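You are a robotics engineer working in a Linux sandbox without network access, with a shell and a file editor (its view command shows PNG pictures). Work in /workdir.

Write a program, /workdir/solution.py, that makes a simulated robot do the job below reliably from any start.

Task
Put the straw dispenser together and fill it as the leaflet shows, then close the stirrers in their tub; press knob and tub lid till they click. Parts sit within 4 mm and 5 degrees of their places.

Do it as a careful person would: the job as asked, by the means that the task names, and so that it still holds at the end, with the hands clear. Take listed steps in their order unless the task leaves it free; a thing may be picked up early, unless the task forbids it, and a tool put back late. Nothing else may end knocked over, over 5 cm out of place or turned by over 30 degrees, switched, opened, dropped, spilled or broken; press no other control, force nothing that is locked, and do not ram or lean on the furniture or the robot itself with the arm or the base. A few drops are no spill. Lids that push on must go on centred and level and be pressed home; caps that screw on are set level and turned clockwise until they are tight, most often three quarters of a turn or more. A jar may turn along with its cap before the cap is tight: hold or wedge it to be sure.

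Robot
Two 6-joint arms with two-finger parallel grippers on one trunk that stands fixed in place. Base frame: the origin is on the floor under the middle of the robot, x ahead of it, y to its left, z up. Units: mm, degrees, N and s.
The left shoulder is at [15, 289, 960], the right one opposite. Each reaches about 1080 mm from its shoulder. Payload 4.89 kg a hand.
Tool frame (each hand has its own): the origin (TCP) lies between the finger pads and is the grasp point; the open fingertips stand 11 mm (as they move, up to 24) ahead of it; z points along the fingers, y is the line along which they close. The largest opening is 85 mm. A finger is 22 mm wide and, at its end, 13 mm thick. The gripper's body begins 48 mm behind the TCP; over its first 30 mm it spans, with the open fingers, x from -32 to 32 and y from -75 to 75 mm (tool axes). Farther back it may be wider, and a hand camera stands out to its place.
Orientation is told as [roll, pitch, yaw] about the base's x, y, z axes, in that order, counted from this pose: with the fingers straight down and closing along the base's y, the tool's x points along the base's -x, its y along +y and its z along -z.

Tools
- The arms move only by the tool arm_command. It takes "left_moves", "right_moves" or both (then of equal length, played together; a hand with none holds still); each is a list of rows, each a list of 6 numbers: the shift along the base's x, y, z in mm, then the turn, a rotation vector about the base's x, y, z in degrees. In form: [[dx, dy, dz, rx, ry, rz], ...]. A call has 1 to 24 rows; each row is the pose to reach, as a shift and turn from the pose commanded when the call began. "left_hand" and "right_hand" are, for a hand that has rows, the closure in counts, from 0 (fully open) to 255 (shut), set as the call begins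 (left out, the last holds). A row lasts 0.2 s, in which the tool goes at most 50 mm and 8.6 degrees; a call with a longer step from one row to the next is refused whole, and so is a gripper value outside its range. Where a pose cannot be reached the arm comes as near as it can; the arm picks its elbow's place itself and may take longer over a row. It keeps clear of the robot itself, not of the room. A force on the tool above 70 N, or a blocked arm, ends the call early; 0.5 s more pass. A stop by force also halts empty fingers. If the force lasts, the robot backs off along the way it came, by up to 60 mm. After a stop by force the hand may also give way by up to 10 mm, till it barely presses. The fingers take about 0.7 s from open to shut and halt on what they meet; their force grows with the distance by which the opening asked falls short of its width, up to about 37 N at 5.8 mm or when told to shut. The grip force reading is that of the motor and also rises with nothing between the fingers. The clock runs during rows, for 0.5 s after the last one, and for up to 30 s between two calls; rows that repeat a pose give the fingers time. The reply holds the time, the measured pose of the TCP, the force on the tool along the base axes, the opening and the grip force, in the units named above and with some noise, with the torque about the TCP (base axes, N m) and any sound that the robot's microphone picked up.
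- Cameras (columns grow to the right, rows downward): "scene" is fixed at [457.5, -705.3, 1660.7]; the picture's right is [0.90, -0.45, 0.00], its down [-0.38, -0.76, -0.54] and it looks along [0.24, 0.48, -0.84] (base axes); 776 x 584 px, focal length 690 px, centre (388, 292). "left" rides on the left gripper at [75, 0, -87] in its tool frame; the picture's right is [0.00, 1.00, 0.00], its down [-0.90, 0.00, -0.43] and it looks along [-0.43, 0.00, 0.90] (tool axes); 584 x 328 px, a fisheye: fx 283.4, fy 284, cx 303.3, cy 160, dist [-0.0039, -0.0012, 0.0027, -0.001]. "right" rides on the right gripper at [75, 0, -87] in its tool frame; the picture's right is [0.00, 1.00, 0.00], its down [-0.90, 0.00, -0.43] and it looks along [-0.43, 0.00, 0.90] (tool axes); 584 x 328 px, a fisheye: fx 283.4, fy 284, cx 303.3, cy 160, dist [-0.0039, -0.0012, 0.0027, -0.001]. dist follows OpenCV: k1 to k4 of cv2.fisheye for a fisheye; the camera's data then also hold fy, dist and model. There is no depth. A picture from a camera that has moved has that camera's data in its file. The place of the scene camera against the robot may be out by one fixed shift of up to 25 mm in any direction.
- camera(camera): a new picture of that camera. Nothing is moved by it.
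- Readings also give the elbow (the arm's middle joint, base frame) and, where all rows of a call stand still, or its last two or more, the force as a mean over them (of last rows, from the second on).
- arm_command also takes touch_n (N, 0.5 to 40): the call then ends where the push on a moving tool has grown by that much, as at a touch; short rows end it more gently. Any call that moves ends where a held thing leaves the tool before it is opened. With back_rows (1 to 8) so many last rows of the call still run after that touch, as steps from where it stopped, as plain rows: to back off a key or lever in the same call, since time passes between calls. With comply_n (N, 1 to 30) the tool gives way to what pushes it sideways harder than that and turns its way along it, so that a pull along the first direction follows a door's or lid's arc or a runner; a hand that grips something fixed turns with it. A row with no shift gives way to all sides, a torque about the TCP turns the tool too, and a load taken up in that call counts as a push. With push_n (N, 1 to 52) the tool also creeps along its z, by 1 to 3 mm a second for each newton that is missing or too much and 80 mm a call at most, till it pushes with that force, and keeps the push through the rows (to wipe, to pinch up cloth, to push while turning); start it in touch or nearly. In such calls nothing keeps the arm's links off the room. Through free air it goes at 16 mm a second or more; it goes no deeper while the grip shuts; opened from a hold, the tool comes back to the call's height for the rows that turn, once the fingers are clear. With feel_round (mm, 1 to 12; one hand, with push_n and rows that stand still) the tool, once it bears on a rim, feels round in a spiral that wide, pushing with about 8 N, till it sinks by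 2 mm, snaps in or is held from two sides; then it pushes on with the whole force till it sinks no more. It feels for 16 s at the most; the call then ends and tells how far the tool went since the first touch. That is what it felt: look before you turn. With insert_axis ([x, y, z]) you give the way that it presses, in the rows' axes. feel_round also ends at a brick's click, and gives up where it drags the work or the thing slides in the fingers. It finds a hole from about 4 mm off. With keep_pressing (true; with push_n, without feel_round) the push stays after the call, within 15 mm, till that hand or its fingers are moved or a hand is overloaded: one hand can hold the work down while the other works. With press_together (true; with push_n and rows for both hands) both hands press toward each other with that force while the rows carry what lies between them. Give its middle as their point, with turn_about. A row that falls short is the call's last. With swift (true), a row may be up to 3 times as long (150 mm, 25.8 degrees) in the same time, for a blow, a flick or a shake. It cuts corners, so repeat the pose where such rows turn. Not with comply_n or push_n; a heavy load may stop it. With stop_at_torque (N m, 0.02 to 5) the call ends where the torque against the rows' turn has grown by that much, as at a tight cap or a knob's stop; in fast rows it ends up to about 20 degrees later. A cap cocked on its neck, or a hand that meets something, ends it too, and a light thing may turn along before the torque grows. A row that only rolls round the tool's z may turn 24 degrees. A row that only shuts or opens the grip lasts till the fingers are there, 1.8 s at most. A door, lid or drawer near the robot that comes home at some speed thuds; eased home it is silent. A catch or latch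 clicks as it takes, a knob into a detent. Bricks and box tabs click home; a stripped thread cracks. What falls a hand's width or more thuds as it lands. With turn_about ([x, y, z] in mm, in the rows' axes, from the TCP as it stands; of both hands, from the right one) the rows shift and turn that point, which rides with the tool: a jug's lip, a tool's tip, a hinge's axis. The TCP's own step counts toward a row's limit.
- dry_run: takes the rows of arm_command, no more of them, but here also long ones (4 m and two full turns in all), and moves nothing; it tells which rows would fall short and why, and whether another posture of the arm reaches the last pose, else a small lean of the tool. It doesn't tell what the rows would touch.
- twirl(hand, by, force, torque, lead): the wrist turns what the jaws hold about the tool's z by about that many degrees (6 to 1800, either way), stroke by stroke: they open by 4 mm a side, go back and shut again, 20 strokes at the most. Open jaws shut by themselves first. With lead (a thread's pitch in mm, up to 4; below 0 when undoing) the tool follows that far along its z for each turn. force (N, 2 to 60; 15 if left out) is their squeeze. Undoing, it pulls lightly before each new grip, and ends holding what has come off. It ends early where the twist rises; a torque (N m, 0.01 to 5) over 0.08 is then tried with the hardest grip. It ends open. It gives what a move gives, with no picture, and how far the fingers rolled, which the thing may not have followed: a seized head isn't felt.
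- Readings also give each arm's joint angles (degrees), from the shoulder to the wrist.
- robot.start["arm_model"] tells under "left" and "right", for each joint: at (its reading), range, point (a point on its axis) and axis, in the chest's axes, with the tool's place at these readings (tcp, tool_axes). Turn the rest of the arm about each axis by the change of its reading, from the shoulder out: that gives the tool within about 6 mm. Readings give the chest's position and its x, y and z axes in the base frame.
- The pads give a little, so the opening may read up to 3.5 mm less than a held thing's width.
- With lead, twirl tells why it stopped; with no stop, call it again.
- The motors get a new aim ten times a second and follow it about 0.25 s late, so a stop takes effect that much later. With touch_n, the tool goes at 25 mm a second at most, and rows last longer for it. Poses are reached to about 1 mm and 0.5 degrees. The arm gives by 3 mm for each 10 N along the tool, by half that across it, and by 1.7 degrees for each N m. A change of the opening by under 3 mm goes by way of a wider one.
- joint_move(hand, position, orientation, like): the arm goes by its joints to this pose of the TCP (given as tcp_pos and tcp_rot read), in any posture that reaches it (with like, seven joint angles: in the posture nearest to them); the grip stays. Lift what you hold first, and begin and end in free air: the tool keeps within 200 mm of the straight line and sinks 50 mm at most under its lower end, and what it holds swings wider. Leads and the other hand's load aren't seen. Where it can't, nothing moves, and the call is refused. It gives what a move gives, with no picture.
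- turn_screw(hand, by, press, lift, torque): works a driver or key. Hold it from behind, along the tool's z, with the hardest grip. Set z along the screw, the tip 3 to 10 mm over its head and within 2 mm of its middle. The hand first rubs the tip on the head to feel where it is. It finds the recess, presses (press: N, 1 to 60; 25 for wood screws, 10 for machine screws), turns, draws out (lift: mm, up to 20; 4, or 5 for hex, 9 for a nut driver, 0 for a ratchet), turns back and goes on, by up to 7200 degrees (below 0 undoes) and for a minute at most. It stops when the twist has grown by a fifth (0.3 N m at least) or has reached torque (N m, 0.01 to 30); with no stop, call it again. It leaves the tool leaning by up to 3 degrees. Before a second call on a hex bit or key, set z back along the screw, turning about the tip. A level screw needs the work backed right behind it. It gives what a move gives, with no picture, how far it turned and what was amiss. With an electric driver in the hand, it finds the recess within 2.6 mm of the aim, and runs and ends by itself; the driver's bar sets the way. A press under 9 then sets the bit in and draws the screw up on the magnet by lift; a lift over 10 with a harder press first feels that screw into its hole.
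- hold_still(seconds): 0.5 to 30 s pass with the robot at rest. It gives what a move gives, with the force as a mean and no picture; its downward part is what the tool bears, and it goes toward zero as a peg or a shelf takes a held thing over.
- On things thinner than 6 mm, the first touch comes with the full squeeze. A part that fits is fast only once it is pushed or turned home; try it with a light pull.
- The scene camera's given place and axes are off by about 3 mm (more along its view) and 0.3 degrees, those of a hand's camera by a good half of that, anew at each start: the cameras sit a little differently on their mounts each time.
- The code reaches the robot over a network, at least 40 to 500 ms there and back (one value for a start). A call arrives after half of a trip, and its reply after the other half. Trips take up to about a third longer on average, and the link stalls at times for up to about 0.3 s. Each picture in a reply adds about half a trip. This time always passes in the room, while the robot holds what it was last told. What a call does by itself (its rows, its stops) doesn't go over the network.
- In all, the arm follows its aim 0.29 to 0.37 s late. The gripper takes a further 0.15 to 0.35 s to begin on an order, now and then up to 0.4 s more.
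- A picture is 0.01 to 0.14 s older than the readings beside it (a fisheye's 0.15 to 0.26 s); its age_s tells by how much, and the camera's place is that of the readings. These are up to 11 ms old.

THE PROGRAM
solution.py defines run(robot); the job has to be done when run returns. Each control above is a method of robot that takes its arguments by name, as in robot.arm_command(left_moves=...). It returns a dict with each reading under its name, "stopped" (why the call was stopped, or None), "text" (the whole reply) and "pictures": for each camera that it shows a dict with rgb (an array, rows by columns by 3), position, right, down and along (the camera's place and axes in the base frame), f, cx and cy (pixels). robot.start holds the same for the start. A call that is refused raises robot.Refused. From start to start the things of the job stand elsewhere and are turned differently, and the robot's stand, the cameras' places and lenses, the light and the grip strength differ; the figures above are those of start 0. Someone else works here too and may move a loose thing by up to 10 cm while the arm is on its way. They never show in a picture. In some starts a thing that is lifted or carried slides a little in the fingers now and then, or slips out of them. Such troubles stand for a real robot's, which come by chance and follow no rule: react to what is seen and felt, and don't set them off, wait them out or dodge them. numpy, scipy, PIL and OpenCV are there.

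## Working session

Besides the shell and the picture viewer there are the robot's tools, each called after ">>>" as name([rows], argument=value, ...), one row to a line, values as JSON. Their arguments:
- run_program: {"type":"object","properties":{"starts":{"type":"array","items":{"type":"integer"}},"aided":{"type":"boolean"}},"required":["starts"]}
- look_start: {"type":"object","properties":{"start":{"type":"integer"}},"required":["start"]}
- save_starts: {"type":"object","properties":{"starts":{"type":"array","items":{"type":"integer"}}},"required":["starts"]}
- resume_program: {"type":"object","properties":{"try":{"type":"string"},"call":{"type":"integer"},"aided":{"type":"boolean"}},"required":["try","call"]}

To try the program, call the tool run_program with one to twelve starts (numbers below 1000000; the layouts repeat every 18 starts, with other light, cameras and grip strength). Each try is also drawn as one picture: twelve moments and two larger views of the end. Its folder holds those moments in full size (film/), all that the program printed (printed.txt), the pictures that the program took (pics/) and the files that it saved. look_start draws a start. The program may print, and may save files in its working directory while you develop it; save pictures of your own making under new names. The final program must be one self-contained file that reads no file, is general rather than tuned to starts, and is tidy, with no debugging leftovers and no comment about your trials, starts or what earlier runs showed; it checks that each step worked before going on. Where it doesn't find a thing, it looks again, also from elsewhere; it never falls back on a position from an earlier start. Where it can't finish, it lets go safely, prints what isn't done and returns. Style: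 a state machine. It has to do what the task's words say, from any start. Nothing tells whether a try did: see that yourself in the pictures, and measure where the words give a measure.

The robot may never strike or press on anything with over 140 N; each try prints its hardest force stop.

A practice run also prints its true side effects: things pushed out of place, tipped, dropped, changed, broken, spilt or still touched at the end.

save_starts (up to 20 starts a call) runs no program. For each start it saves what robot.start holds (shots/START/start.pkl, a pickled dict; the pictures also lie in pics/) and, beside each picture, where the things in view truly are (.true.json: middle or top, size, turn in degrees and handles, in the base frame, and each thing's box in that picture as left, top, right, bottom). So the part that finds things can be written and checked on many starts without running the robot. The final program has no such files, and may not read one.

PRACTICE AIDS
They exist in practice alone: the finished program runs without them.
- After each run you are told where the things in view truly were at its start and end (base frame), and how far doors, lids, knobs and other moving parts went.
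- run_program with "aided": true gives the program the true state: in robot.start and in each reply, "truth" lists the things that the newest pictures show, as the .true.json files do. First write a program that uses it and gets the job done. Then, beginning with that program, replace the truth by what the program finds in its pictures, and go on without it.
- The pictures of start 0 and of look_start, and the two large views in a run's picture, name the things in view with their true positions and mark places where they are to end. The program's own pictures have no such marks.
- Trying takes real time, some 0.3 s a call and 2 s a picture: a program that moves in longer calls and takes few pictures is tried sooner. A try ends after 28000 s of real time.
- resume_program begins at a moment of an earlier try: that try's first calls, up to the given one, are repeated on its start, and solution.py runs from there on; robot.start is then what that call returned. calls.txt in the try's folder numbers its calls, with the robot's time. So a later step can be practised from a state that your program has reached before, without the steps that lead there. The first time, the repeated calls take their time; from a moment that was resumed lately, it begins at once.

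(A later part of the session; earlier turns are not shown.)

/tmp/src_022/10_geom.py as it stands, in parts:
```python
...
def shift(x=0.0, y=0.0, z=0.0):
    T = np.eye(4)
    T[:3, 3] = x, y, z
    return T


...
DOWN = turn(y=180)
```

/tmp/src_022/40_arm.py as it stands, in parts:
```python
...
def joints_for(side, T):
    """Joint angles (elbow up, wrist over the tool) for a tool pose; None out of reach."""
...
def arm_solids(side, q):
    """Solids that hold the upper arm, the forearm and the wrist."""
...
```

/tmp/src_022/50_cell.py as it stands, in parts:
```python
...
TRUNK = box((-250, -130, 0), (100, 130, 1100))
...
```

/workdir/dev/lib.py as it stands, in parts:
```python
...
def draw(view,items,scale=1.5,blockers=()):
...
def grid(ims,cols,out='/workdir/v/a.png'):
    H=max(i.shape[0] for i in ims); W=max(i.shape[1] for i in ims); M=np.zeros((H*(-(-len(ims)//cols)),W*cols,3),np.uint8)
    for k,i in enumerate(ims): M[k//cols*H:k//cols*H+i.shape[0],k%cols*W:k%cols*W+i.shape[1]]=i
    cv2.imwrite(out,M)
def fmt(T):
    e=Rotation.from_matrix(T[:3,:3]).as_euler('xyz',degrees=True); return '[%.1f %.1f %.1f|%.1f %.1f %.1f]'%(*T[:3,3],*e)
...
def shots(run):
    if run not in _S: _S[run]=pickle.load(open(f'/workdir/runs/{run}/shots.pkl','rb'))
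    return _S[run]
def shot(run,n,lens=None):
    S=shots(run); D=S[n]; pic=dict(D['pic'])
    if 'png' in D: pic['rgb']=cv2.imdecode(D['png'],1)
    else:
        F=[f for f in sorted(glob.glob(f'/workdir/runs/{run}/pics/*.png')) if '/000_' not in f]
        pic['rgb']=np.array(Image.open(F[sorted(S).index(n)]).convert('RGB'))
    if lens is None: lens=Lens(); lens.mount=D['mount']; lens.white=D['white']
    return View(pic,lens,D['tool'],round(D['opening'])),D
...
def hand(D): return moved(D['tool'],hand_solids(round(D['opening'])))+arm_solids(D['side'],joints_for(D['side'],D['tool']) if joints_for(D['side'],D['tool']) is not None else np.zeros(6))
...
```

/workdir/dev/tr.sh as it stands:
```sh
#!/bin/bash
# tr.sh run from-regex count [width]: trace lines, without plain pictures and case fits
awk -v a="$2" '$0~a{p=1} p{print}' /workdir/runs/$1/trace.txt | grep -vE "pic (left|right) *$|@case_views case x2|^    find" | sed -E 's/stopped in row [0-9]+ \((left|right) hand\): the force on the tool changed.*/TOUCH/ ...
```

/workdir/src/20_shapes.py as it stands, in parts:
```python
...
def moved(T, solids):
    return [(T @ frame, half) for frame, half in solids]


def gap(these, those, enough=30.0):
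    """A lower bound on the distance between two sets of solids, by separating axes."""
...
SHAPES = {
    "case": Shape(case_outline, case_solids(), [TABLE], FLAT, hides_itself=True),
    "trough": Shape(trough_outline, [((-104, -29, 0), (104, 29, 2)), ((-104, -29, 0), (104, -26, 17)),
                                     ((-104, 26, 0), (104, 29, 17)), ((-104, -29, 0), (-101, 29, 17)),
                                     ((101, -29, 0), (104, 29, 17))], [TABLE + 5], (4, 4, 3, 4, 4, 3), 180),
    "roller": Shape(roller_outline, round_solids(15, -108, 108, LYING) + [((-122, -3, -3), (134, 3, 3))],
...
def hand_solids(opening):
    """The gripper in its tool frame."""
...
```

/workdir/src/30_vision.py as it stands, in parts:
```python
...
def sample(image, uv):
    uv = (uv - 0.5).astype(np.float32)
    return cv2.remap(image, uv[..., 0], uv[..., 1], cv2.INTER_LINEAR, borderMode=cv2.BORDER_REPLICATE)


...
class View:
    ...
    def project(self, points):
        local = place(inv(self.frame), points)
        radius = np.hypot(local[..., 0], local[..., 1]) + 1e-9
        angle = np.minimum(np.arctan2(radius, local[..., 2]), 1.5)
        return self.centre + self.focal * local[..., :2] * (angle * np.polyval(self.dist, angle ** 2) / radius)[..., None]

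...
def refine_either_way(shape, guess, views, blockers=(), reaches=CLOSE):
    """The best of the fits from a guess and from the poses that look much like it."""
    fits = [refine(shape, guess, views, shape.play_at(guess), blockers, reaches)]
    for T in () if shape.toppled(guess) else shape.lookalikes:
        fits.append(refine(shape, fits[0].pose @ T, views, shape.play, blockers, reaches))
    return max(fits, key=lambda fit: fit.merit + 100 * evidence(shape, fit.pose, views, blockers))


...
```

View /workdir/v/a.png

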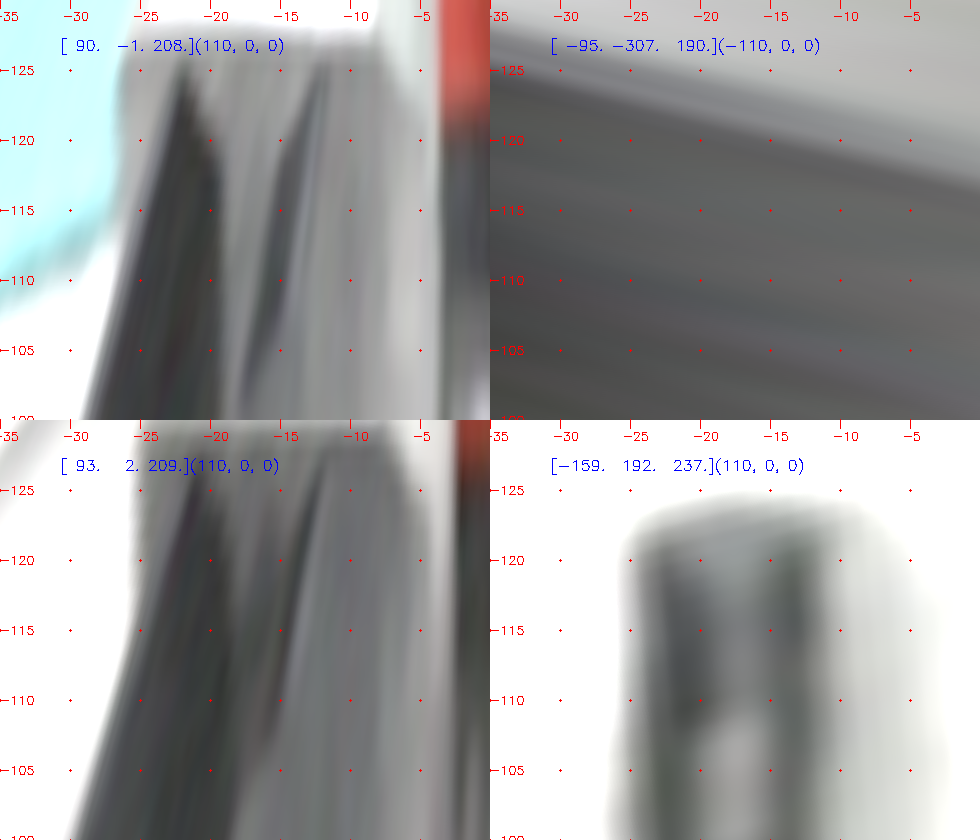

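```bash
cd /workdir && dev/tr.sh 025_start47 '== align lid' 14 260; cat > dev/q.py <<'EOF'
exec(open('/workdir/dev/lib.py').read())
run='025_start49'; S=shots(run)
ns=[n for n,d in S.items() if d['state']=='survey' and 222<n<250]
T=shift(670.5,434.6,747.3); sh=SHAPES['straw']; ims=[]
for n in ns[8:10]:
    v,D=shot(run,n); ims.append(draw(v,[(sh,T)],1.25)); print(sample(v.image,v.project(T[None,None,:3,3])))
v,D=shot(run,ns[4]); print(sample(v.image,v.project(D['poses']['straw 4'][None,None,:3,3])))
grid(ims,2)
EOF
OMP_NUM_THREADS=1 python3 dev/q.py
```

```text
== align lid n306 t662
 307 pic left T-inhand [-0.8 -0.6 7.3] yaw -146 tilt 0
 308 t666 r13 [-307.8 59.0 243.7|-0.1 -45.8 -19.2] F[ 0.8 0.5 -0.6] M[1 1 3] o85.3 g0.0 right hand out of reach, approached as far as the arm can: row 11 (row 11: the arm would m
!! TROUBLE the right arm was stopped: fell short
== recover lid n308 t666
 309 pic left T-inhand [-0.1 -0.2 7.1] yaw -146 tilt 0
 310 t668 r9 [-307.9 51.2 235.5|-1.7 -43.7 -14.9] F[ 0.2 -0.3 0. ] M[ 4 -5 0] o85.3 g0.0 right hand out of reach, approached as far as the arm can: row 2 (row 2: the arm would mee
!! TROUBLE the right arm was stopped: fell short
== recover lid n310 t668
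 311 pic left T-inhand [-0.8 0.4 7.1] yaw -146 tilt 0
 312 t671 r8 [-311.9 -14.0 231.0|0.1 -45.6 10.1] F[-0. 0. 0.4] M[ 0 -1 4] o85.3 g0.0
 313 pic right T-inhand [-1. 0.4 7.1] yaw -146 tilt 0
 track lid x2 d[-0.9 0.9 0.0|0 0 0.0] share 0.72
 track lid x2 d[-1.0 0.9 0.1|-0.1 -0.1 0.0] share 0.72
[[[0.59 0.58 0.57]]]
[[[0.59 0.56 0.56]]]
[[[1.1  0.9  0.28]]]
```

View /workdir/v/a.png

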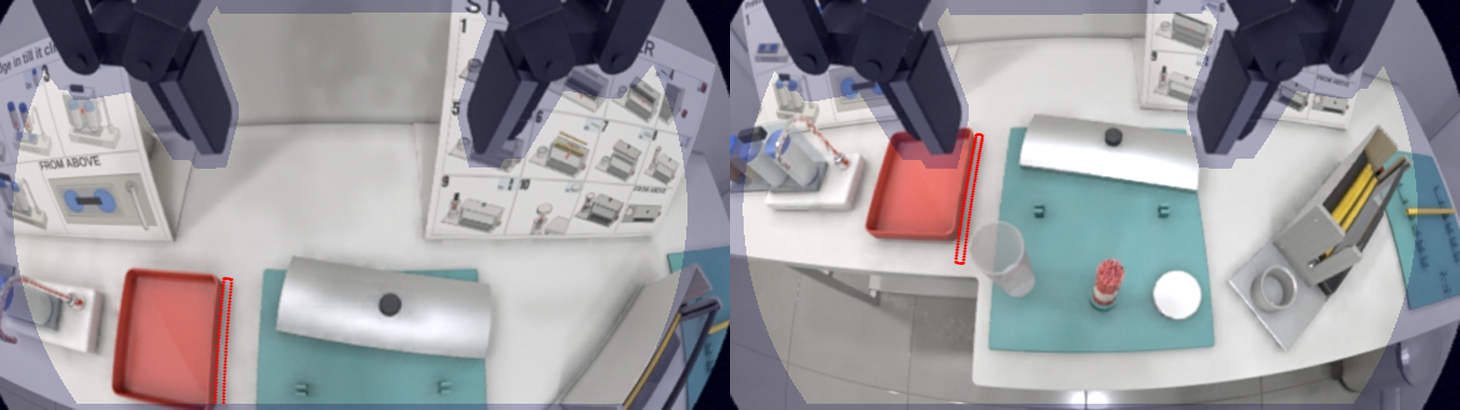

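```bash
cd /workdir && sed -n 308,310p runs/025_start47/calls.txt | cut -c1-300; cat > dev/q.py <<'EOF'
exec(open('/workdir/dev/lib.py').read())
run='025_start47'; S=shots(run); D=S[307]; C=D['poses']['case']
L=hand(D)
for p,e in (((-307.8,59,243.7),(-0.1,-45.8,-19.2)),((-307.9,51.2,235.5),(-1.7,-43.7,-14.9)),((-311.9,-14,231),(0.1,-45.6,10.1))):
    T=shift(*p); T[:3,:3]=Rotation.from_euler('xyz',e,degrees=True).as_matrix(); T=C@T@DOWN; q=joints_for('right',T)
    A=arm_solids('right',q); H=moved(T,hand_solids(85))
    print(fmt(T@DOWN),q.round(),'other',round(gap(A+H,L,200)),'trunk',round(gap(A+H,[TRUNK],200)),'hand-upper',[round(gap(H,[a],200)) for a in A[:2]],'wrist-upper',round(gap(A[3:],A[:1],200)))
EOF
OMP_NUM_THREADS=1 python3 dev/q.py; grep -h "would m" runs/*/printed.txt | head -3 | cut -c1-300
```

```text
308 665.7 s arm_command
309 665.8 s camera
310 667.5 s arm_command
[364.3 -196.5 983.7|-0.1 -45.8 15.2] [ 16. -25. 157. 178.  91.   1.] other 39 trunk 90 hand-upper [200, 99] wrist-upper 75
[368.6 -203.0 975.5|-1.7 -43.7 19.5] [ 12. -26. 158. 175.  86.  -6.] other 40 trunk 98 hand-upper [200, 108] wrist-upper 72
[402.1 -259.1 971.0|0.1 -45.6 44.5] [-27. -38. 156. 136.  47. -64.] other 41 trunk 29 hand-upper [186, 161] wrist-upper 66
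```

```bash
cd /workdir && python3 - <<'EOF'
import glob,re,collections
import numpy as np
first=collections.defaultdict(list); second=collections.defaultdict(list); loc=collections.defaultdict(list); chk=collections.defaultdict(list); al=collections.defaultdict(list)
for f in glob.glob('runs/02[125]*/trace.txt'):
    st=None;n=0
    for l in open(f):
        if l.startswith('=='): st=l.split()[1]; n+=st=='survey'
        m=re.match(r'    find (\w+) (.*)',l)
        if m and st=='survey' and n==1:
            s=[float(x) for x in re.findall(r'\](\d\.\d\d)',m[2])]; k={'straw':4,'board':2}.get(m[1],1)
            first[m[1]].append(min(s[:k])); second[m[1]]+=s[k:k+1]
        m=re.match(r'    refine_either_way@locate (\w+).*share (\S+)',l)
        if m: loc[m[1]].append(float(m[2]))
        m=re.match(r'check (\w+).* (\S+)$',l)
        if m: chk[m[1]].append(float(m[2]))
for k in first: print(k,'survey',np.sort(first[k])[:4],'false',np.sort(second[k])[-3:],'locate',np.sort(loc[k])[:5],'check',np.sort(chk[k])[:5])
EOF
grep -n "find bundle\|find cover" runs/025_start52/trace.txt | cut -c1-140; grep -B3 -A3 "^  154 " runs/019_start31/trace.txt | cut -c1-120
```

```text
board survey [0.46 0.54 0.55 0.57] false [] locate [] check []
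case survey [0.71 0.71 0.74 0.74] false [0.36 0.36 0.4 ] locate [0.25 0.74 0.86 0.87 0.87] check []
leaflet survey [0.72 0.79 0.81 0.82] false [0.69 0.71 0.71] locate [] check []
straw survey [0.65 0.66 0.66 0.66] false [] locate [0.39 0.39 0.42 0.42 0.96] check [0.04 0.07 0.07 0.14 0.14]
roller survey [0.7  0.71 0.72 0.72] false [0.61 0.61 0.72] locate [0.62 0.66 0.75 0.77 0.83] check [0.43 0.45 0.48 0.5  0.52]
knob survey [0.67 0.68 0.68 0.68] false [0.51 0.51 0.51] locate [0.9  0.9  0.91 0.91 0.91] check [0.64 0.68 0.73 0.74 0.74]
trough survey [0.43 0.48 0.79 0.81] false [0.75 0.75 0.77] locate [0.58 0.59 0.59 0.6  0.65] check [0.62 0.79 0.8  0.81 0.82]
cover survey [0.72 0.8  0.81 0.83] false [0.49 0.5  0.55] locate [0.3  0.32 0.46 0.56 0.72] check [0.5  0.61 0.65 0.68 0.68]
tub survey [0.8  0.81 0.82 0.84] false [0.47 0.49 0.54] locate [0.91 0.92 0.92 0.93 0.93] check [0.66 0.68 0.72 0.72 0.73]
bundle survey [0.56 0.57 0.57 0.57] false [0.36 0.38 0.46] locate [0.81 0.84 0.85 0.85 0.87] check [0.   0.   0.   0.   0.27]
lid survey [0.76 0.78 0.79 0.8 ] false [0.51 0.53 0.57] locate [0.95 0.95 0.96 0.97 0.97] check [0.72 0.72 0.74 0.75 0.76]
window survey [0.6  0.6  0.75 0.75] false [0.37 0.42 0.47] locate [0.   0.08 0.45 0.51 0.9 ] check [0.49 0.51 0.54 0.54 0.55]
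19:    find cover [934.1 330.9 744.3|0.6 2.2 47.9]0.84 [640.2 283.5 744.0|5.0 -3.7 91.8]0.35
21:    find bundle [662.9 282.7 745.3|0.0 0.6 0.0]0.72 [737.9 439.7 748.1|0.0 -0.0 -0.0]0.23
442:    find cover [932.4 334.0 746.0|0.6 2.2 47.9]0.92
475:    find cover [931.3 319.6 746.0|1.0 2.1 49.3]0.90 [636.6 264.1 750.5|11.5 -3.0 91.4]0.44
477:    find bundle [663.3 284.5 746.9|0.1 -0.2 -0.0]0.93 [737.8 445.4 749.0|0.1 0.2 0.0]0.25
486:    find cover [931.2 320.6 745.2|0.4 2.2 49.5]0.75
518:    find cover [643.9 271.1 741.7|2.5 -2.7 90.6]0.51 [871.9 296.0 733.7|-1.8 -0.1 90.5]0.34
519:    find cover [802.3 -459.6 739.1|-9.3 -1.5 178.3]0.46 [917.1 -68.4 749.1|6.8 0.3 92.1]0.43
521:    find bundle [751.3 458.4 747.8|-0.0 0.1 0.0]0.36
522:    find bundle [806.1 505.9 750.3|0.6 87.8 -0.5]0.40 [668.6 18.7 756.1|-1.1 89.9 -87.4]0.10
542:    find cover [643.8 274.0 741.7|-0.1 -2.4 90.8]0.49 [825.1 102.3 740.4|0.7 -0.5 0.4]0.42
543:    find cover [921.4 -68.1 740.9|10.3 -1.6 91.5]0.55 [643.4 271.4 740.3|4.3 -3.6 90.9]0.48
545:    find bundle [662.6 284.3 747.2|-0.1 0.0 -0.0]0.93 [744.7 468.4 748.8|0.1 0.2 0.0]0.25
554:    find cover [881.0 -70.7 746.3|-0.2 0.2 103.6]0.31
574:    find cover [639.1 263.8 747.2|7.7 -0.9 90.7]0.41 [872.3 295.5 733.4|-1.5 -0.1 90.4]0.30
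575:    find cover [640.2 267.2 745.8|6.4 -1.4 91.0]0.38
577:    find bundle [755.1 451.2 747.8|-0.0 0.1 -0.0]0.27
578:    find bundle [912.8 510.0 758.7|-0.5 88.6 91.4]0.49 [657.9 -177.8 756.3|0.1 89.8 85.2]0.25
588:    find cover
617:    find cover [635.0 259.1 742.3|0.5 -2.5 92.7]0.50 [862.5 290.4 732.1|-3.5 0.7 91.5]0.30
618:    find cover [919.9 -65.0 743.1|10.2 -2.0 91.5]0.57 [637.5 264.7 742.5|11.3 0.6 89.7]0.35
620:    find bundle [653.4 270.9 747.3|0.1 0.1 0.0]0.91 [912.3 509.9 758.6|0.0 88.5 91.4]0.49
629:    find cover [879.0 -70.6 747.1|0.0 -0.4 103.3]0.30
  152 t376 l3 [-301.9 246.2 91.8|0.7 -0.3 -35.8] F[-0.6 -0.5 -0.5] M[ 0  2 -3] o5.6 g34.9
  153 t379 l6 [-279.0 231.3 41.1|0.7 -0.3 -35.7] F[-0.  -0.6 -1.1] M[-3  1  1] o5.6 g35.4
== carry window n153 t379 cpu116
  154 t381 l18 [-161.4 169.8 146.6|0.3 0.1 -22.9] F[-0.  -0.2  0. ] M[-2 -4 -4] o0.0 g28.0 stopped in row 10 (left hand)
!! TROUBLE the left arm was stopped: stopped in row 10 (left hand): the held thing left the tool; the commanded pose is 
== recover window n154 t381 cpu117
== arrange window n154 t381 cpu117
```

```bash
cd /workdir; wc -l src/*.py dev/*.py; cat src/10_geom.py src/20_shapes.py
```

```text
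    88 src/10_geom.py
   314 src/20_shapes.py
   305 src/30_vision.py
   158 src/40_arm.py
   177 src/50_cell.py
   175 src/60_parts.py
   404 src/70_job.py
    73 dev/base.py
    13 dev/e1.py
    15 dev/e2.py
    27 dev/e3.py
    34 dev/e4.py
    21 dev/e5.py
    20 dev/e6.py
    10 dev/e7.py
     7 dev/ed.py
    28 dev/layouts.py
    82 dev/lib.py
    35 dev/m_case.py
    30 dev/m_parts.py
    42 dev/m_parts2.py
    71 dev/meas.py
    88 dev/mock.py
    14 dev/mont.py
     8 dev/peek.py
     7 dev/q.py
    24 dev/r1.py
     9 dev/r2.py
    17 dev/sv.py
    16 dev/t1.py
    12 dev/t2.py
    13 dev/t3.py
     7 dev/t4.py
    24 dev/t5.py
    18 dev/t6.py
    16 dev/t7.py
    22 dev/t8.py
    82 dev/trace.py
    30 dev/vis.py
   110 dev/x1.py
  2646 total
import collections
import copy
import functools
import itertools
import re

import cv2
import numpy as np
from scipy import fft
from scipy.spatial.transform import Rotation

TABLE = 740.0
BOARD = 748.0
X, Y, Z = np.eye(3)


class Trouble(Exception):
    """A step did not go as it should; the state machine decides what follows."""


# ---------------------------------------------------------------- poses (4 x 4, mm and degrees)

def shift(x=0.0, y=0.0, z=0.0):
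    T = np.eye(4)
    T[:3, 3] = x, y, z
    return T


def turn(x=0.0, y=0.0, z=0.0):
    T = np.eye(4)
    T[:3, :3] = cv2.Rodrigues(np.radians([float(x), float(y), float(z)]))[0]
    return T


def twist(six):
    return shift(*six[:3]) @ turn(*six[3:])


def inv(T):
    U = np.eye(4)
    U[:3, :3] = T[:3, :3].T
    U[:3, 3] = -T[:3, :3].T @ T[:3, 3]
    return U


def place(T, points):
    return points @ T[:3, :3].T + T[:3, 3]


def norm(v):
    return np.linalg.norm(v, axis=-1)


def unit(v):
    v = np.asarray(v, float)
    return v / (norm(v)[..., None] + 1e-12)


def step_between(A, B):
    """Shift and rotation vector, in base axes, that take pose A to pose B."""
    rotation = Rotation.from_matrix(B[:3, :3] @ A[:3, :3].T).as_rotvec(degrees=True)
    return np.r_[B[:3, 3] - A[:3, 3], rotation]


def stepped(T, step):
    U = turn(*step[3:]) @ T
    U[:3, 3] = T[:3, 3] + step[:3]
    return U


def apart(A, B):
    step = step_between(A, B)
    return norm(step[:3]), norm(step[3:])


def heading(T):
    return np.degrees(np.arctan2(T[1, 0], T[0, 0]))


def lean(T):
    return np.degrees(np.arccos(np.clip(T[2, 2], -1, 1)))


def raised(T, height):
    return shift(z=height) @ T


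DOWN = turn(y=180)


# ---------------------------------------------------------------- what the things look like
# An outline is a table with a row for each edge point: its place, the edge's direction,
# a point on the inner side, and the colour step expected inwards (zero: any step will do).

ANY = (0.0, 0.0, 0.0)
DARK = (-0.15, -0.65, -0.2)
LIGHT = (0.4, 0.3, 0.3)
RED = (1.0, -0.5, -0.5)
YELLOW = (0.5, 0.5, -1.0)
TEAL = (-1.0, 0.3, 0.3)


def edge_rows(points, directions, inside, colour):
    rows = np.empty((len(points), 12))
    rows[:, :3], rows[:, 3:6], rows[:, 6:9], rows[:, 9:] = points, directions, inside, colour
    return rows


def line(a, b, colour=ANY, inwards=(0, 0, 0), pitch=5.0):
    a, b = np.array(a, float), np.array(b, float)
    count = max(2, int(norm(b - a) / pitch))
    points = a + (b - a) * ((np.arange(count) + 1) / (count + 1))[:, None]
    return edge_rows(points, unit(b - a), points + inwards, colour)


def circle(centre, radius, axis=Z, colour=ANY, pitch=3.0):
    u = unit(np.cross(axis, Y))
    v = np.cross(axis, u)
    angle = np.linspace(0, 2 * np.pi, max(12, int(2 * np.pi * radius / pitch)), endpoint=False)[:, None]
    points = centre + radius * (np.cos(angle) * u + np.sin(angle) * v)
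    return edge_rows(points, np.cos(angle) * v - np.sin(angle) * u, centre, colour)


def barrel(a, b, radius, eye, colour=ANY, radius_b=None, pitch=4.0, ends=(True, True)):
    """Silhouette of a cylinder or cone from a to b."""
    a, b = np.array(a, float), np.array(b, float)
    radius_b = radius_b or radius
    axis = unit(b - a)
    slope = (radius_b - radius) / norm(b - a)
    along = (eye - a) @ axis
    across = eye - a - along * axis
    edges = [np.empty((0, 12))]
    cos = (radius + slope * along) / (norm(across) + 1e-6)
    if abs(cos) < 1:
        for side in (1, -1):
            out = cos * unit(across) + side * np.sqrt(1 - cos * cos) * np.cross(axis, unit(across))
            edges.append(line(a + radius * out, b + radius_b * out, colour, -out, pitch))
    for centre, r, sign, wanted in ((a, radius, -1, ends[0]), (b, radius_b, 1, ends[1])):
        if wanted:
            rim = circle(centre, r, axis, colour, min(pitch, 3.0))
            wall_seen = np.sum((unit(rim[:, :3] - centre) - slope * axis) * (eye - rim[:, :3]), 1) > 0
            rim[:, 6:9] = (a + b) / 2
            edges.append(rim[wall_seen != (sign * (eye - centre) @ axis > 0)])
    return np.vstack(edges)


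def block(low, high, eye, colour=ANY, pitch=5.0, corner=0.0):
    """Silhouette of a box."""
    bounds = np.array([low, high], float)
    seen = np.array([eye < bounds[0], eye > bounds[1]])
    edges = [np.empty((0, 12))]
    for k, m, n in itertools.product(range(3), range(2), range(2)):
        i, j = (k + 1) % 3, (k + 2) % 3
        if seen[m, i] != seen[n, j] and bounds[1, k] - bounds[0, k] > 2 * corner + 2:
            ends, inwards = np.empty((2, 3)), np.zeros(3)
            ends[:, k], ends[:, i], ends[:, j] = bounds[:, k] + [corner, -corner], bounds[m, i], bounds[n, j]
            inwards[i], inwards[j] = 1 - 2 * m, 1 - 2 * n
            edges.append(line(*ends, colour, inwards, pitch))
    return np.vstack(edges)


def case_outline(eye):
    """Origin: on the table under the middle of the roller; x to the knob, y to the back."""
    edges = [line([-208, y, 6], [121, y, 6], pitch=7) for y in (-63.3, 61.9)]
    edges += [line([x, -63, 6], [x, 62, 6]) for x in (-208.8, 121.3)]
    edges += [line([-112, y, 124.5], [112, y, 124.5], pitch=7) for y in (52.7, 54.9)]
    edges += [circle([-173, 13, 37], r, pitch=5) for r in (24.1, 26.1)]
    edges.append(line([-112, 52.7, 77.8], [112, 52.7, 77.8], DARK, -Y - Z))
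    if eye[1] > 16 - 0.55 * (eye[2] - 57):
        edges.append(line([-112, 16, 57], [112, 16, 57], DARK, Y))
    for side in (1, -1):
        mirror = np.array([side, 1, 1])
        pieces = [([112, 16, 57], [112, 52.7, 77.8], DARK, -side * X), ([118, 54.9, 6], [118, 54.9, 124.5])]
        for x in (112, 118):
            pieces += [([x, 8.5, 124.5], [x, 53, 124.5]), ([x, -26, 124.5], [x, -8.5, 124.5]),
                       ([x, -27.8, 6], [x, -27.8, 123]), ([x, -4.45, 41], [x, -4.45, 117]),
                       ([x, 4.45, 41], [x, 4.45, 117])]
        pieces += [([112, y, 124.5], [118, y, 124.5], ANY, (0, 0, 0), 1.5) for y in (-8.5, 8.5)]
        for y, out in ((-23.4, -1), (-11.8, 1)):
            x = 112 if (eye[1] - y) * out > 0 else 108
            pieces.append(([x, y, 38], [x, y, 117], DARK, -out * Y))
        edges += [line(mirror * a, mirror * b, *rest) for a, b, *rest in pieces]
    return np.vstack(edges)


def case_solids():
    solids = [((-208.8, -63.3, 0), (121.3, 61.9, 8)), ((-118, 52.7, 0), (118, 54.9, 124.5))]
    for x, channel in ((-118, -112), (112, 108)):
        solids += [((x, -27.8, 0), (x + 6, -4.5, 124)), ((x, 4.5, 0), (x + 6, 54.9, 124.5)),
                   ((x, -5, 0), (x + 6, 5, 40.4)), ((channel, -23.4, 36), (channel + 4, -11.8, 118))]
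    ramp = shift(0, 16, 57) @ turn(x=29.5)
    return solids + [((-112, 0, -6), (112, 42, 0), ramp), ((-191, -5, 0), (-155, 31, 37))]


def trough_outline(eye):
    edges = [block((-103.1, -28.4, 0.5), (103.1, 28.4, 16.7), eye, DARK, pitch=3, corner=7.5)]
    for side in (1, -1) if norm(eye) < 220 else ():
        if eye[1] * side < 10:
            edges.append(line([-96, 26.5 * side, 16.7], [96, 26.5 * side, 16.7], DARK, -side * Y, 3))
    return np.vstack(edges)


def roller_outline(eye):
    return np.vstack([barrel(-107.3 * X, 107.3 * X, 14.6, eye, DARK, pitch=5),
                      barrel(113 * X, 121 * X, 3.9, eye, ANY, pitch=3, ends=(False, False)),
                      barrel(-121 * X, -113 * X, 3.9, eye, ANY, pitch=3, ends=(False, False))])


def long_axle_outline(eye):
    """Only a view from abeam tells it from the edge of the board."""
    rows = barrel(120 * X, 131 * X, 3.9, eye, LIGHT, pitch=1, ends=(False, False))
    return rows if abs(eye[0]) < 140 else rows[:0]


def knob_outline(eye):
    """The bore opens towards -x."""
    edges = [barrel(-6.6 * X, 7.4 * X, 15, eye, RED, pitch=2)]
    for x in (-6.6, 7.4):
        rim = circle(x * X, 15, X, RED, 2)
        rim[:, 6:9] = rim[:, :3] * [0, 1, 1]
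        faces = np.sum(rim[:, 6:9] * (eye - rim[:, :3]), 1) > 0
        edges = [edges[0][np.abs(edges[0][:, 0] - x) > 0.01]] + edges[1:] + [rim[faces]]
    if unit(eye + 11.6 * X)[0] < -0.3:
        edges.append(circle(-11.6 * X, 4.6, X, DARK, 1.5))
    dark = barrel(-11.6 * X, 11 * X, 15, eye, DARK, pitch=2.5)
    return np.vstack(edges + [dark[np.abs(dark[:, 0] - 0.4) > 8]])


def window_outline(eye):
    """Only the dark bar at its top shows well; its short ends get as much say as they need."""
    coarse, fine = (block((-99.7, -2.9, 72), (99.7, 2.9, 83), eye, DARK, pitch) for pitch in (3, 1))
    return np.vstack([coarse[coarse[:, 3] > 0.5], fine[fine[:, 3] < 0.5]])


def straw_outline(eye):
    return barrel(-98.5 * X, 98.5 * X, 5, eye, YELLOW)


def cover_outline(eye):
    edges = [barrel(35 * Z, 46 * Z, 11.8, eye, DARK, pitch=1.5)]
    across = np.linspace(-0.9, 0.9, 19)
    for side in (1, -1):
        low = 0 if eye[1] * side > 46 else 11.5
        edges.append(line([-121, 46 * side, low], [121, 46 * side, low]))
        arch = np.c_[np.full(19, 121.5 * side), 46 * across, 25 - 13.5 * across ** 2]
        edges.append(edge_rows(arch, unit(np.c_[0 * across, np.full(19, 46), -27 * across]), 0, ANY))
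        if eye[0] * side > 122:
            edges.append(line([121.5 * side, -46, 0], [121.5 * side, 46, 0]))
    return np.vstack(edges)


def tub_outline(eye):
    return np.vstack([barrel(0 * Z, 114 * Z, 20.7, eye, radius_b=25.2, ends=(False, False)),
                      circle(118 * Z, 25.8, pitch=2), circle(0.5 * Z, 20.7, pitch=4)])


def bundle_outline(eye):
    abeam = abs(unit(eye - 57 * Z)[2]) < 0.45
    rows = barrel((0 if abeam else 18) * Z, 114 * Z, 11.8, eye, RED, pitch=2.5, ends=(abeam, True))
    return rows[(rows[:, 2] < 40) | (rows[:, 2] > 74)]


def lid_outline(eye):
    return circle(12 * Z, 29.2, Z, LIGHT)


def board_outline(eye):
    return block((-159.5, -134.5, 0.5), (159.5, 134.5, 7.5), eye, TEAL, pitch=8, corner=6)


def leaflet_outline(eye):
    """Origin: the middle of its foot; x away from the robot."""
    top = np.array([138.0, 0, 263])
    edges = [line(-210 * Y + Z, 210 * Y + Z), line(top - 210 * Y, top + 210 * Y)]
    return np.vstack(edges + [line(y * Y, top + y * Y) for y in (-210, 210)])


def box(low, high, frame=np.eye(4)):
    """A solid: the pose of its middle and its half sizes."""
    low, high = np.array(low, float), np.array(high, float)
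    return frame @ shift(*(low + high) / 2), (high - low) / 2


def round_solids(radius, low, high, frame=np.eye(4)):
    half = 0.92 * radius, 0.39 * radius
    return [((-half[0], -half[1], low), (half[0], half[1], high), frame @ turn(z=angle)) for angle in (0, 45, 90, 135)]


def tube_solids(radius, low, high):
    return [((radius - 3, -0.4 * radius, low), (radius, 0.4 * radius, high), turn(z=angle)) for angle in range(0, 360, 45)]


def wire(solids, pitch):
    """Points along the edges of solids."""
    points = []
    for frame, half in solids:
        for k, a, b in itertools.product(range(3), (-1, 1), (-1, 1)):
            run = np.linspace(-1, 1, int(2 * half[k] / pitch) + 2)
            points.append(place(frame, np.roll(np.c_[run, a + 0 * run, b + 0 * run], k, 1) * half))
    return np.unique(np.vstack(points).round(1), axis=0)


def moved(T, solids):
    return [(T @ frame, half) for frame, half in solids]


def gap(these, those, enough=30.0):
    """A lower bound on the distance between two sets of solids, by separating axes."""
    (A, a), (B, b) = ([np.array(column) for column in zip(*solids)] for solids in (these, those))
    offset = B[None, :, :3, 3] - A[:, None, :3, 3]
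    A, B = A[:, :3, :3].transpose(0, 2, 1), B[:, :3, :3].transpose(0, 2, 1)
    extent = (np.abs(A) * a[..., None]).sum(1)[:, None] + (np.abs(B) * b[..., None]).sum(1)
    i, j = np.nonzero((np.abs(offset) - extent).max(-1) < enough)
    axes = np.concatenate([A[i], B[j], unit(np.cross(A[i, :, None], B[j, None]).reshape(-1, 9, 3))], 1)
    spans = np.concatenate([A[i] * a[i, :, None], B[j] * b[j, :, None]], 1)
    distance = np.abs(axes @ offset[i, j, :, None])[..., 0] - np.abs(axes @ spans.transpose(0, 2, 1)).sum(-1)
    return distance.max(1).min(initial=enough)


class Shape:
    """levels: heights at which its origin may rest. play: how far a first sighting may be off in each freedom.
    period: the turn about z after which it is the same (0: round). two_ended: it looks much the same turned about.
    telltale: a piece of its outline that only one of its ends has. slim: it looks much the same shifted along itself.
    fallen: attitude, level and play once toppled. reversible: either end may then be taken for its top."""

    def __init__(self, outline, solids, levels, play, period=360, two_ended=False, telltale=None, slim=False,
                 hides_itself=False, fallen=None, reversible=False):
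        self.outline, self.solids = outline, [box(*solid) for solid in solids]
        self.levels, self.play, self.fallen, self.reversible = levels, np.array(play, float), fallen, reversible
        self.period, self.two_ended, self.telltale = period, two_ended, telltale
        self.lookalikes = [turn(z=180)] * two_ended + [shift(x) for x in (-15, -7, 7, 15)] * slim
        self.hiders = self.solids if hides_itself else []
        self.corners = wire(self.solids, 500)
        self.middle = (self.corners.min(0) + self.corners.max(0)) / 2
        self.radius = norm(self.corners[:, :2]).max()

    def toppled(self, T):
        return self.fallen is not None and lean(T) > 45

    def play_at(self, T):
        return np.array(self.fallen[2], float) if self.toppled(T) else self.play

    def twins(self, T):
        """The poses in which it takes up the same room and serves as well."""
        if self.toppled(T) and self.period:
            return [T @ turn(x=angle) for angle in range(0, 360, 30)]
        ways = [T, T @ shift(*2 * self.middle) @ turn(y=180)] if self.toppled(T) and self.reversible else [T]
        return [U @ turn(z=angle) for U in ways for angle in range(0, 360, self.period or 30)]


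def gap_between(A, B, shape):
    """How far apart two poses of a shape are at its rim, leaving out turns that do not show."""
    period = 180 if shape.two_ended else shape.period or 1e-6
    turned = abs((heading(A) - heading(B) + period / 2) % period - period / 2)
    return norm((A - B)[:2, 3]) + np.radians(turned) * shape.radius


LYING = turn(y=90)
FLAT = (4, 4, 0, 0, 0, 2)
SHAPES = {
    "case": Shape(case_outline, case_solids(), [TABLE], FLAT, hides_itself=True),
    "trough": Shape(trough_outline, [((-104, -29, 0), (104, 29, 2)), ((-104, -29, 0), (104, -26, 17)),
                                     ((-104, 26, 0), (104, 29, 17)), ((-104, -29, 0), (-101, 29, 17)),
                                     ((101, -29, 0), (104, 29, 17))], [TABLE + 5], (4, 4, 3, 4, 4, 3), 180),
    "roller": Shape(roller_outline, round_solids(15, -108, 108, LYING) + [((-122, -3, -3), (134, 3, 3))],
                    [BOARD + 19, BOARD + 11], (4, 4, 2, 0, 1, 3), two_ended=True, telltale=long_axle_outline),
    "knob": Shape(knob_outline, round_solids(15, -12, 12, LYING), [BOARD + 16.5, TABLE + 15], (4, 4, 1, 0, 1, 10),
                  two_ended=True, fallen=(turn(y=-90), TABLE + 16, (3, 4, 4, 0, 1, 1))),
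    "window": Shape(window_outline, [((-111, -1.5, 0), (111, 1.5, 83)), ((-100, -3, 72), (100, 3, 83))],
                    [BOARD + 1], (4, 4, 1.5, 0.3, 0.3, 3), 180, slim=True),
    "straw": Shape(straw_outline, round_solids(5, -98.5, 98.5, LYING), [BOARD + 19, BOARD + 1], (4, 4, 3, 0, 1, 3), 180,
                   slim=True),
    "cover": Shape(cover_outline, [((-121.5, -46, 0), (121.5, 46, 13)), ((-121.5, -36, 0), (121.5, 36, 19)),
                                   ((-121.5, -22, 0), (121.5, 22, 24.5))] + round_solids(12, 35, 46),
                   [TABLE + 6], (4, 4, 3, 4, 4, 4), 180),
    "tub": Shape(tub_outline, round_solids(23, 0, 60) + tube_solids(25, 60, 118), [BOARD], (4, 4, 2, 0.5, 0.5, 0), 0,
                 fallen=(turn(y=87.5), TABLE + 25, (3, 4, 4, 4, 2, 0))),
    "bundle": Shape(bundle_outline, round_solids(12, 0, 114), [BOARD + 1], (4, 4, 1.5, 0.5, 0.5, 0), 0,
                    fallen=(LYING, TABLE + 16, (3, 4, 4, 4, 2, 0)), reversible=True),
    "lid": Shape(lid_outline, round_solids(29.5, 0, 12), [TABLE + 6], (4, 4, 3, 8, 8, 0), 0),
    "board": Shape(board_outline, [((-160, -135, 0), (160, 135, 8))], [TABLE], FLAT, 180),
    "leaflet": Shape(leaflet_outline, [((0, -212, 0), (60, 212, 299), turn(y=27.7))], [TABLE], FLAT),
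}


def fingertip(opening):
    """How far the fingertips stand ahead of the TCP."""
    return np.sqrt(57.2 ** 2 - (opening / 2 - 5.5) ** 2) - 32.7


@functools.lru_cache(None)
def hand_solids(opening):
    """The gripper in its tool frame."""
    pad, tip = opening / 2, fingertip(opening)
    link = np.degrees(np.arcsin((pad - 5.5) / 57.2))
    finger = [((-11, pad, tip - 38), (11, pad + 6.5, tip)), ((-11, pad + 6, tip - 40), (11, pad + 13, tip - 6)),
              ((-13, pad + 2, tip - 57), (13, pad + 31, tip - 41)), ((-13, 59, -93), (13, 76, -35)),
              ((-19, -7, -6), (19, 7, 58), shift(0, 13, -81) @ turn(x=-link))]
    solids = [box(*b) for b in finger]
    body = [((-16, -22, -100), (16, 22, -49)), ((-20, -60, -100), (20, 60, -75)), ((-55, -18, -122), (-30, 18, -83)),
            ((-14, -17, -27), (14, 17, -1), shift(75, 0, -87) @ turn(y=-25.5))]
    return solids + moved(turn(z=180), solids) + [box(*b) for b in body + round_solids(38, -145, -99)]
```

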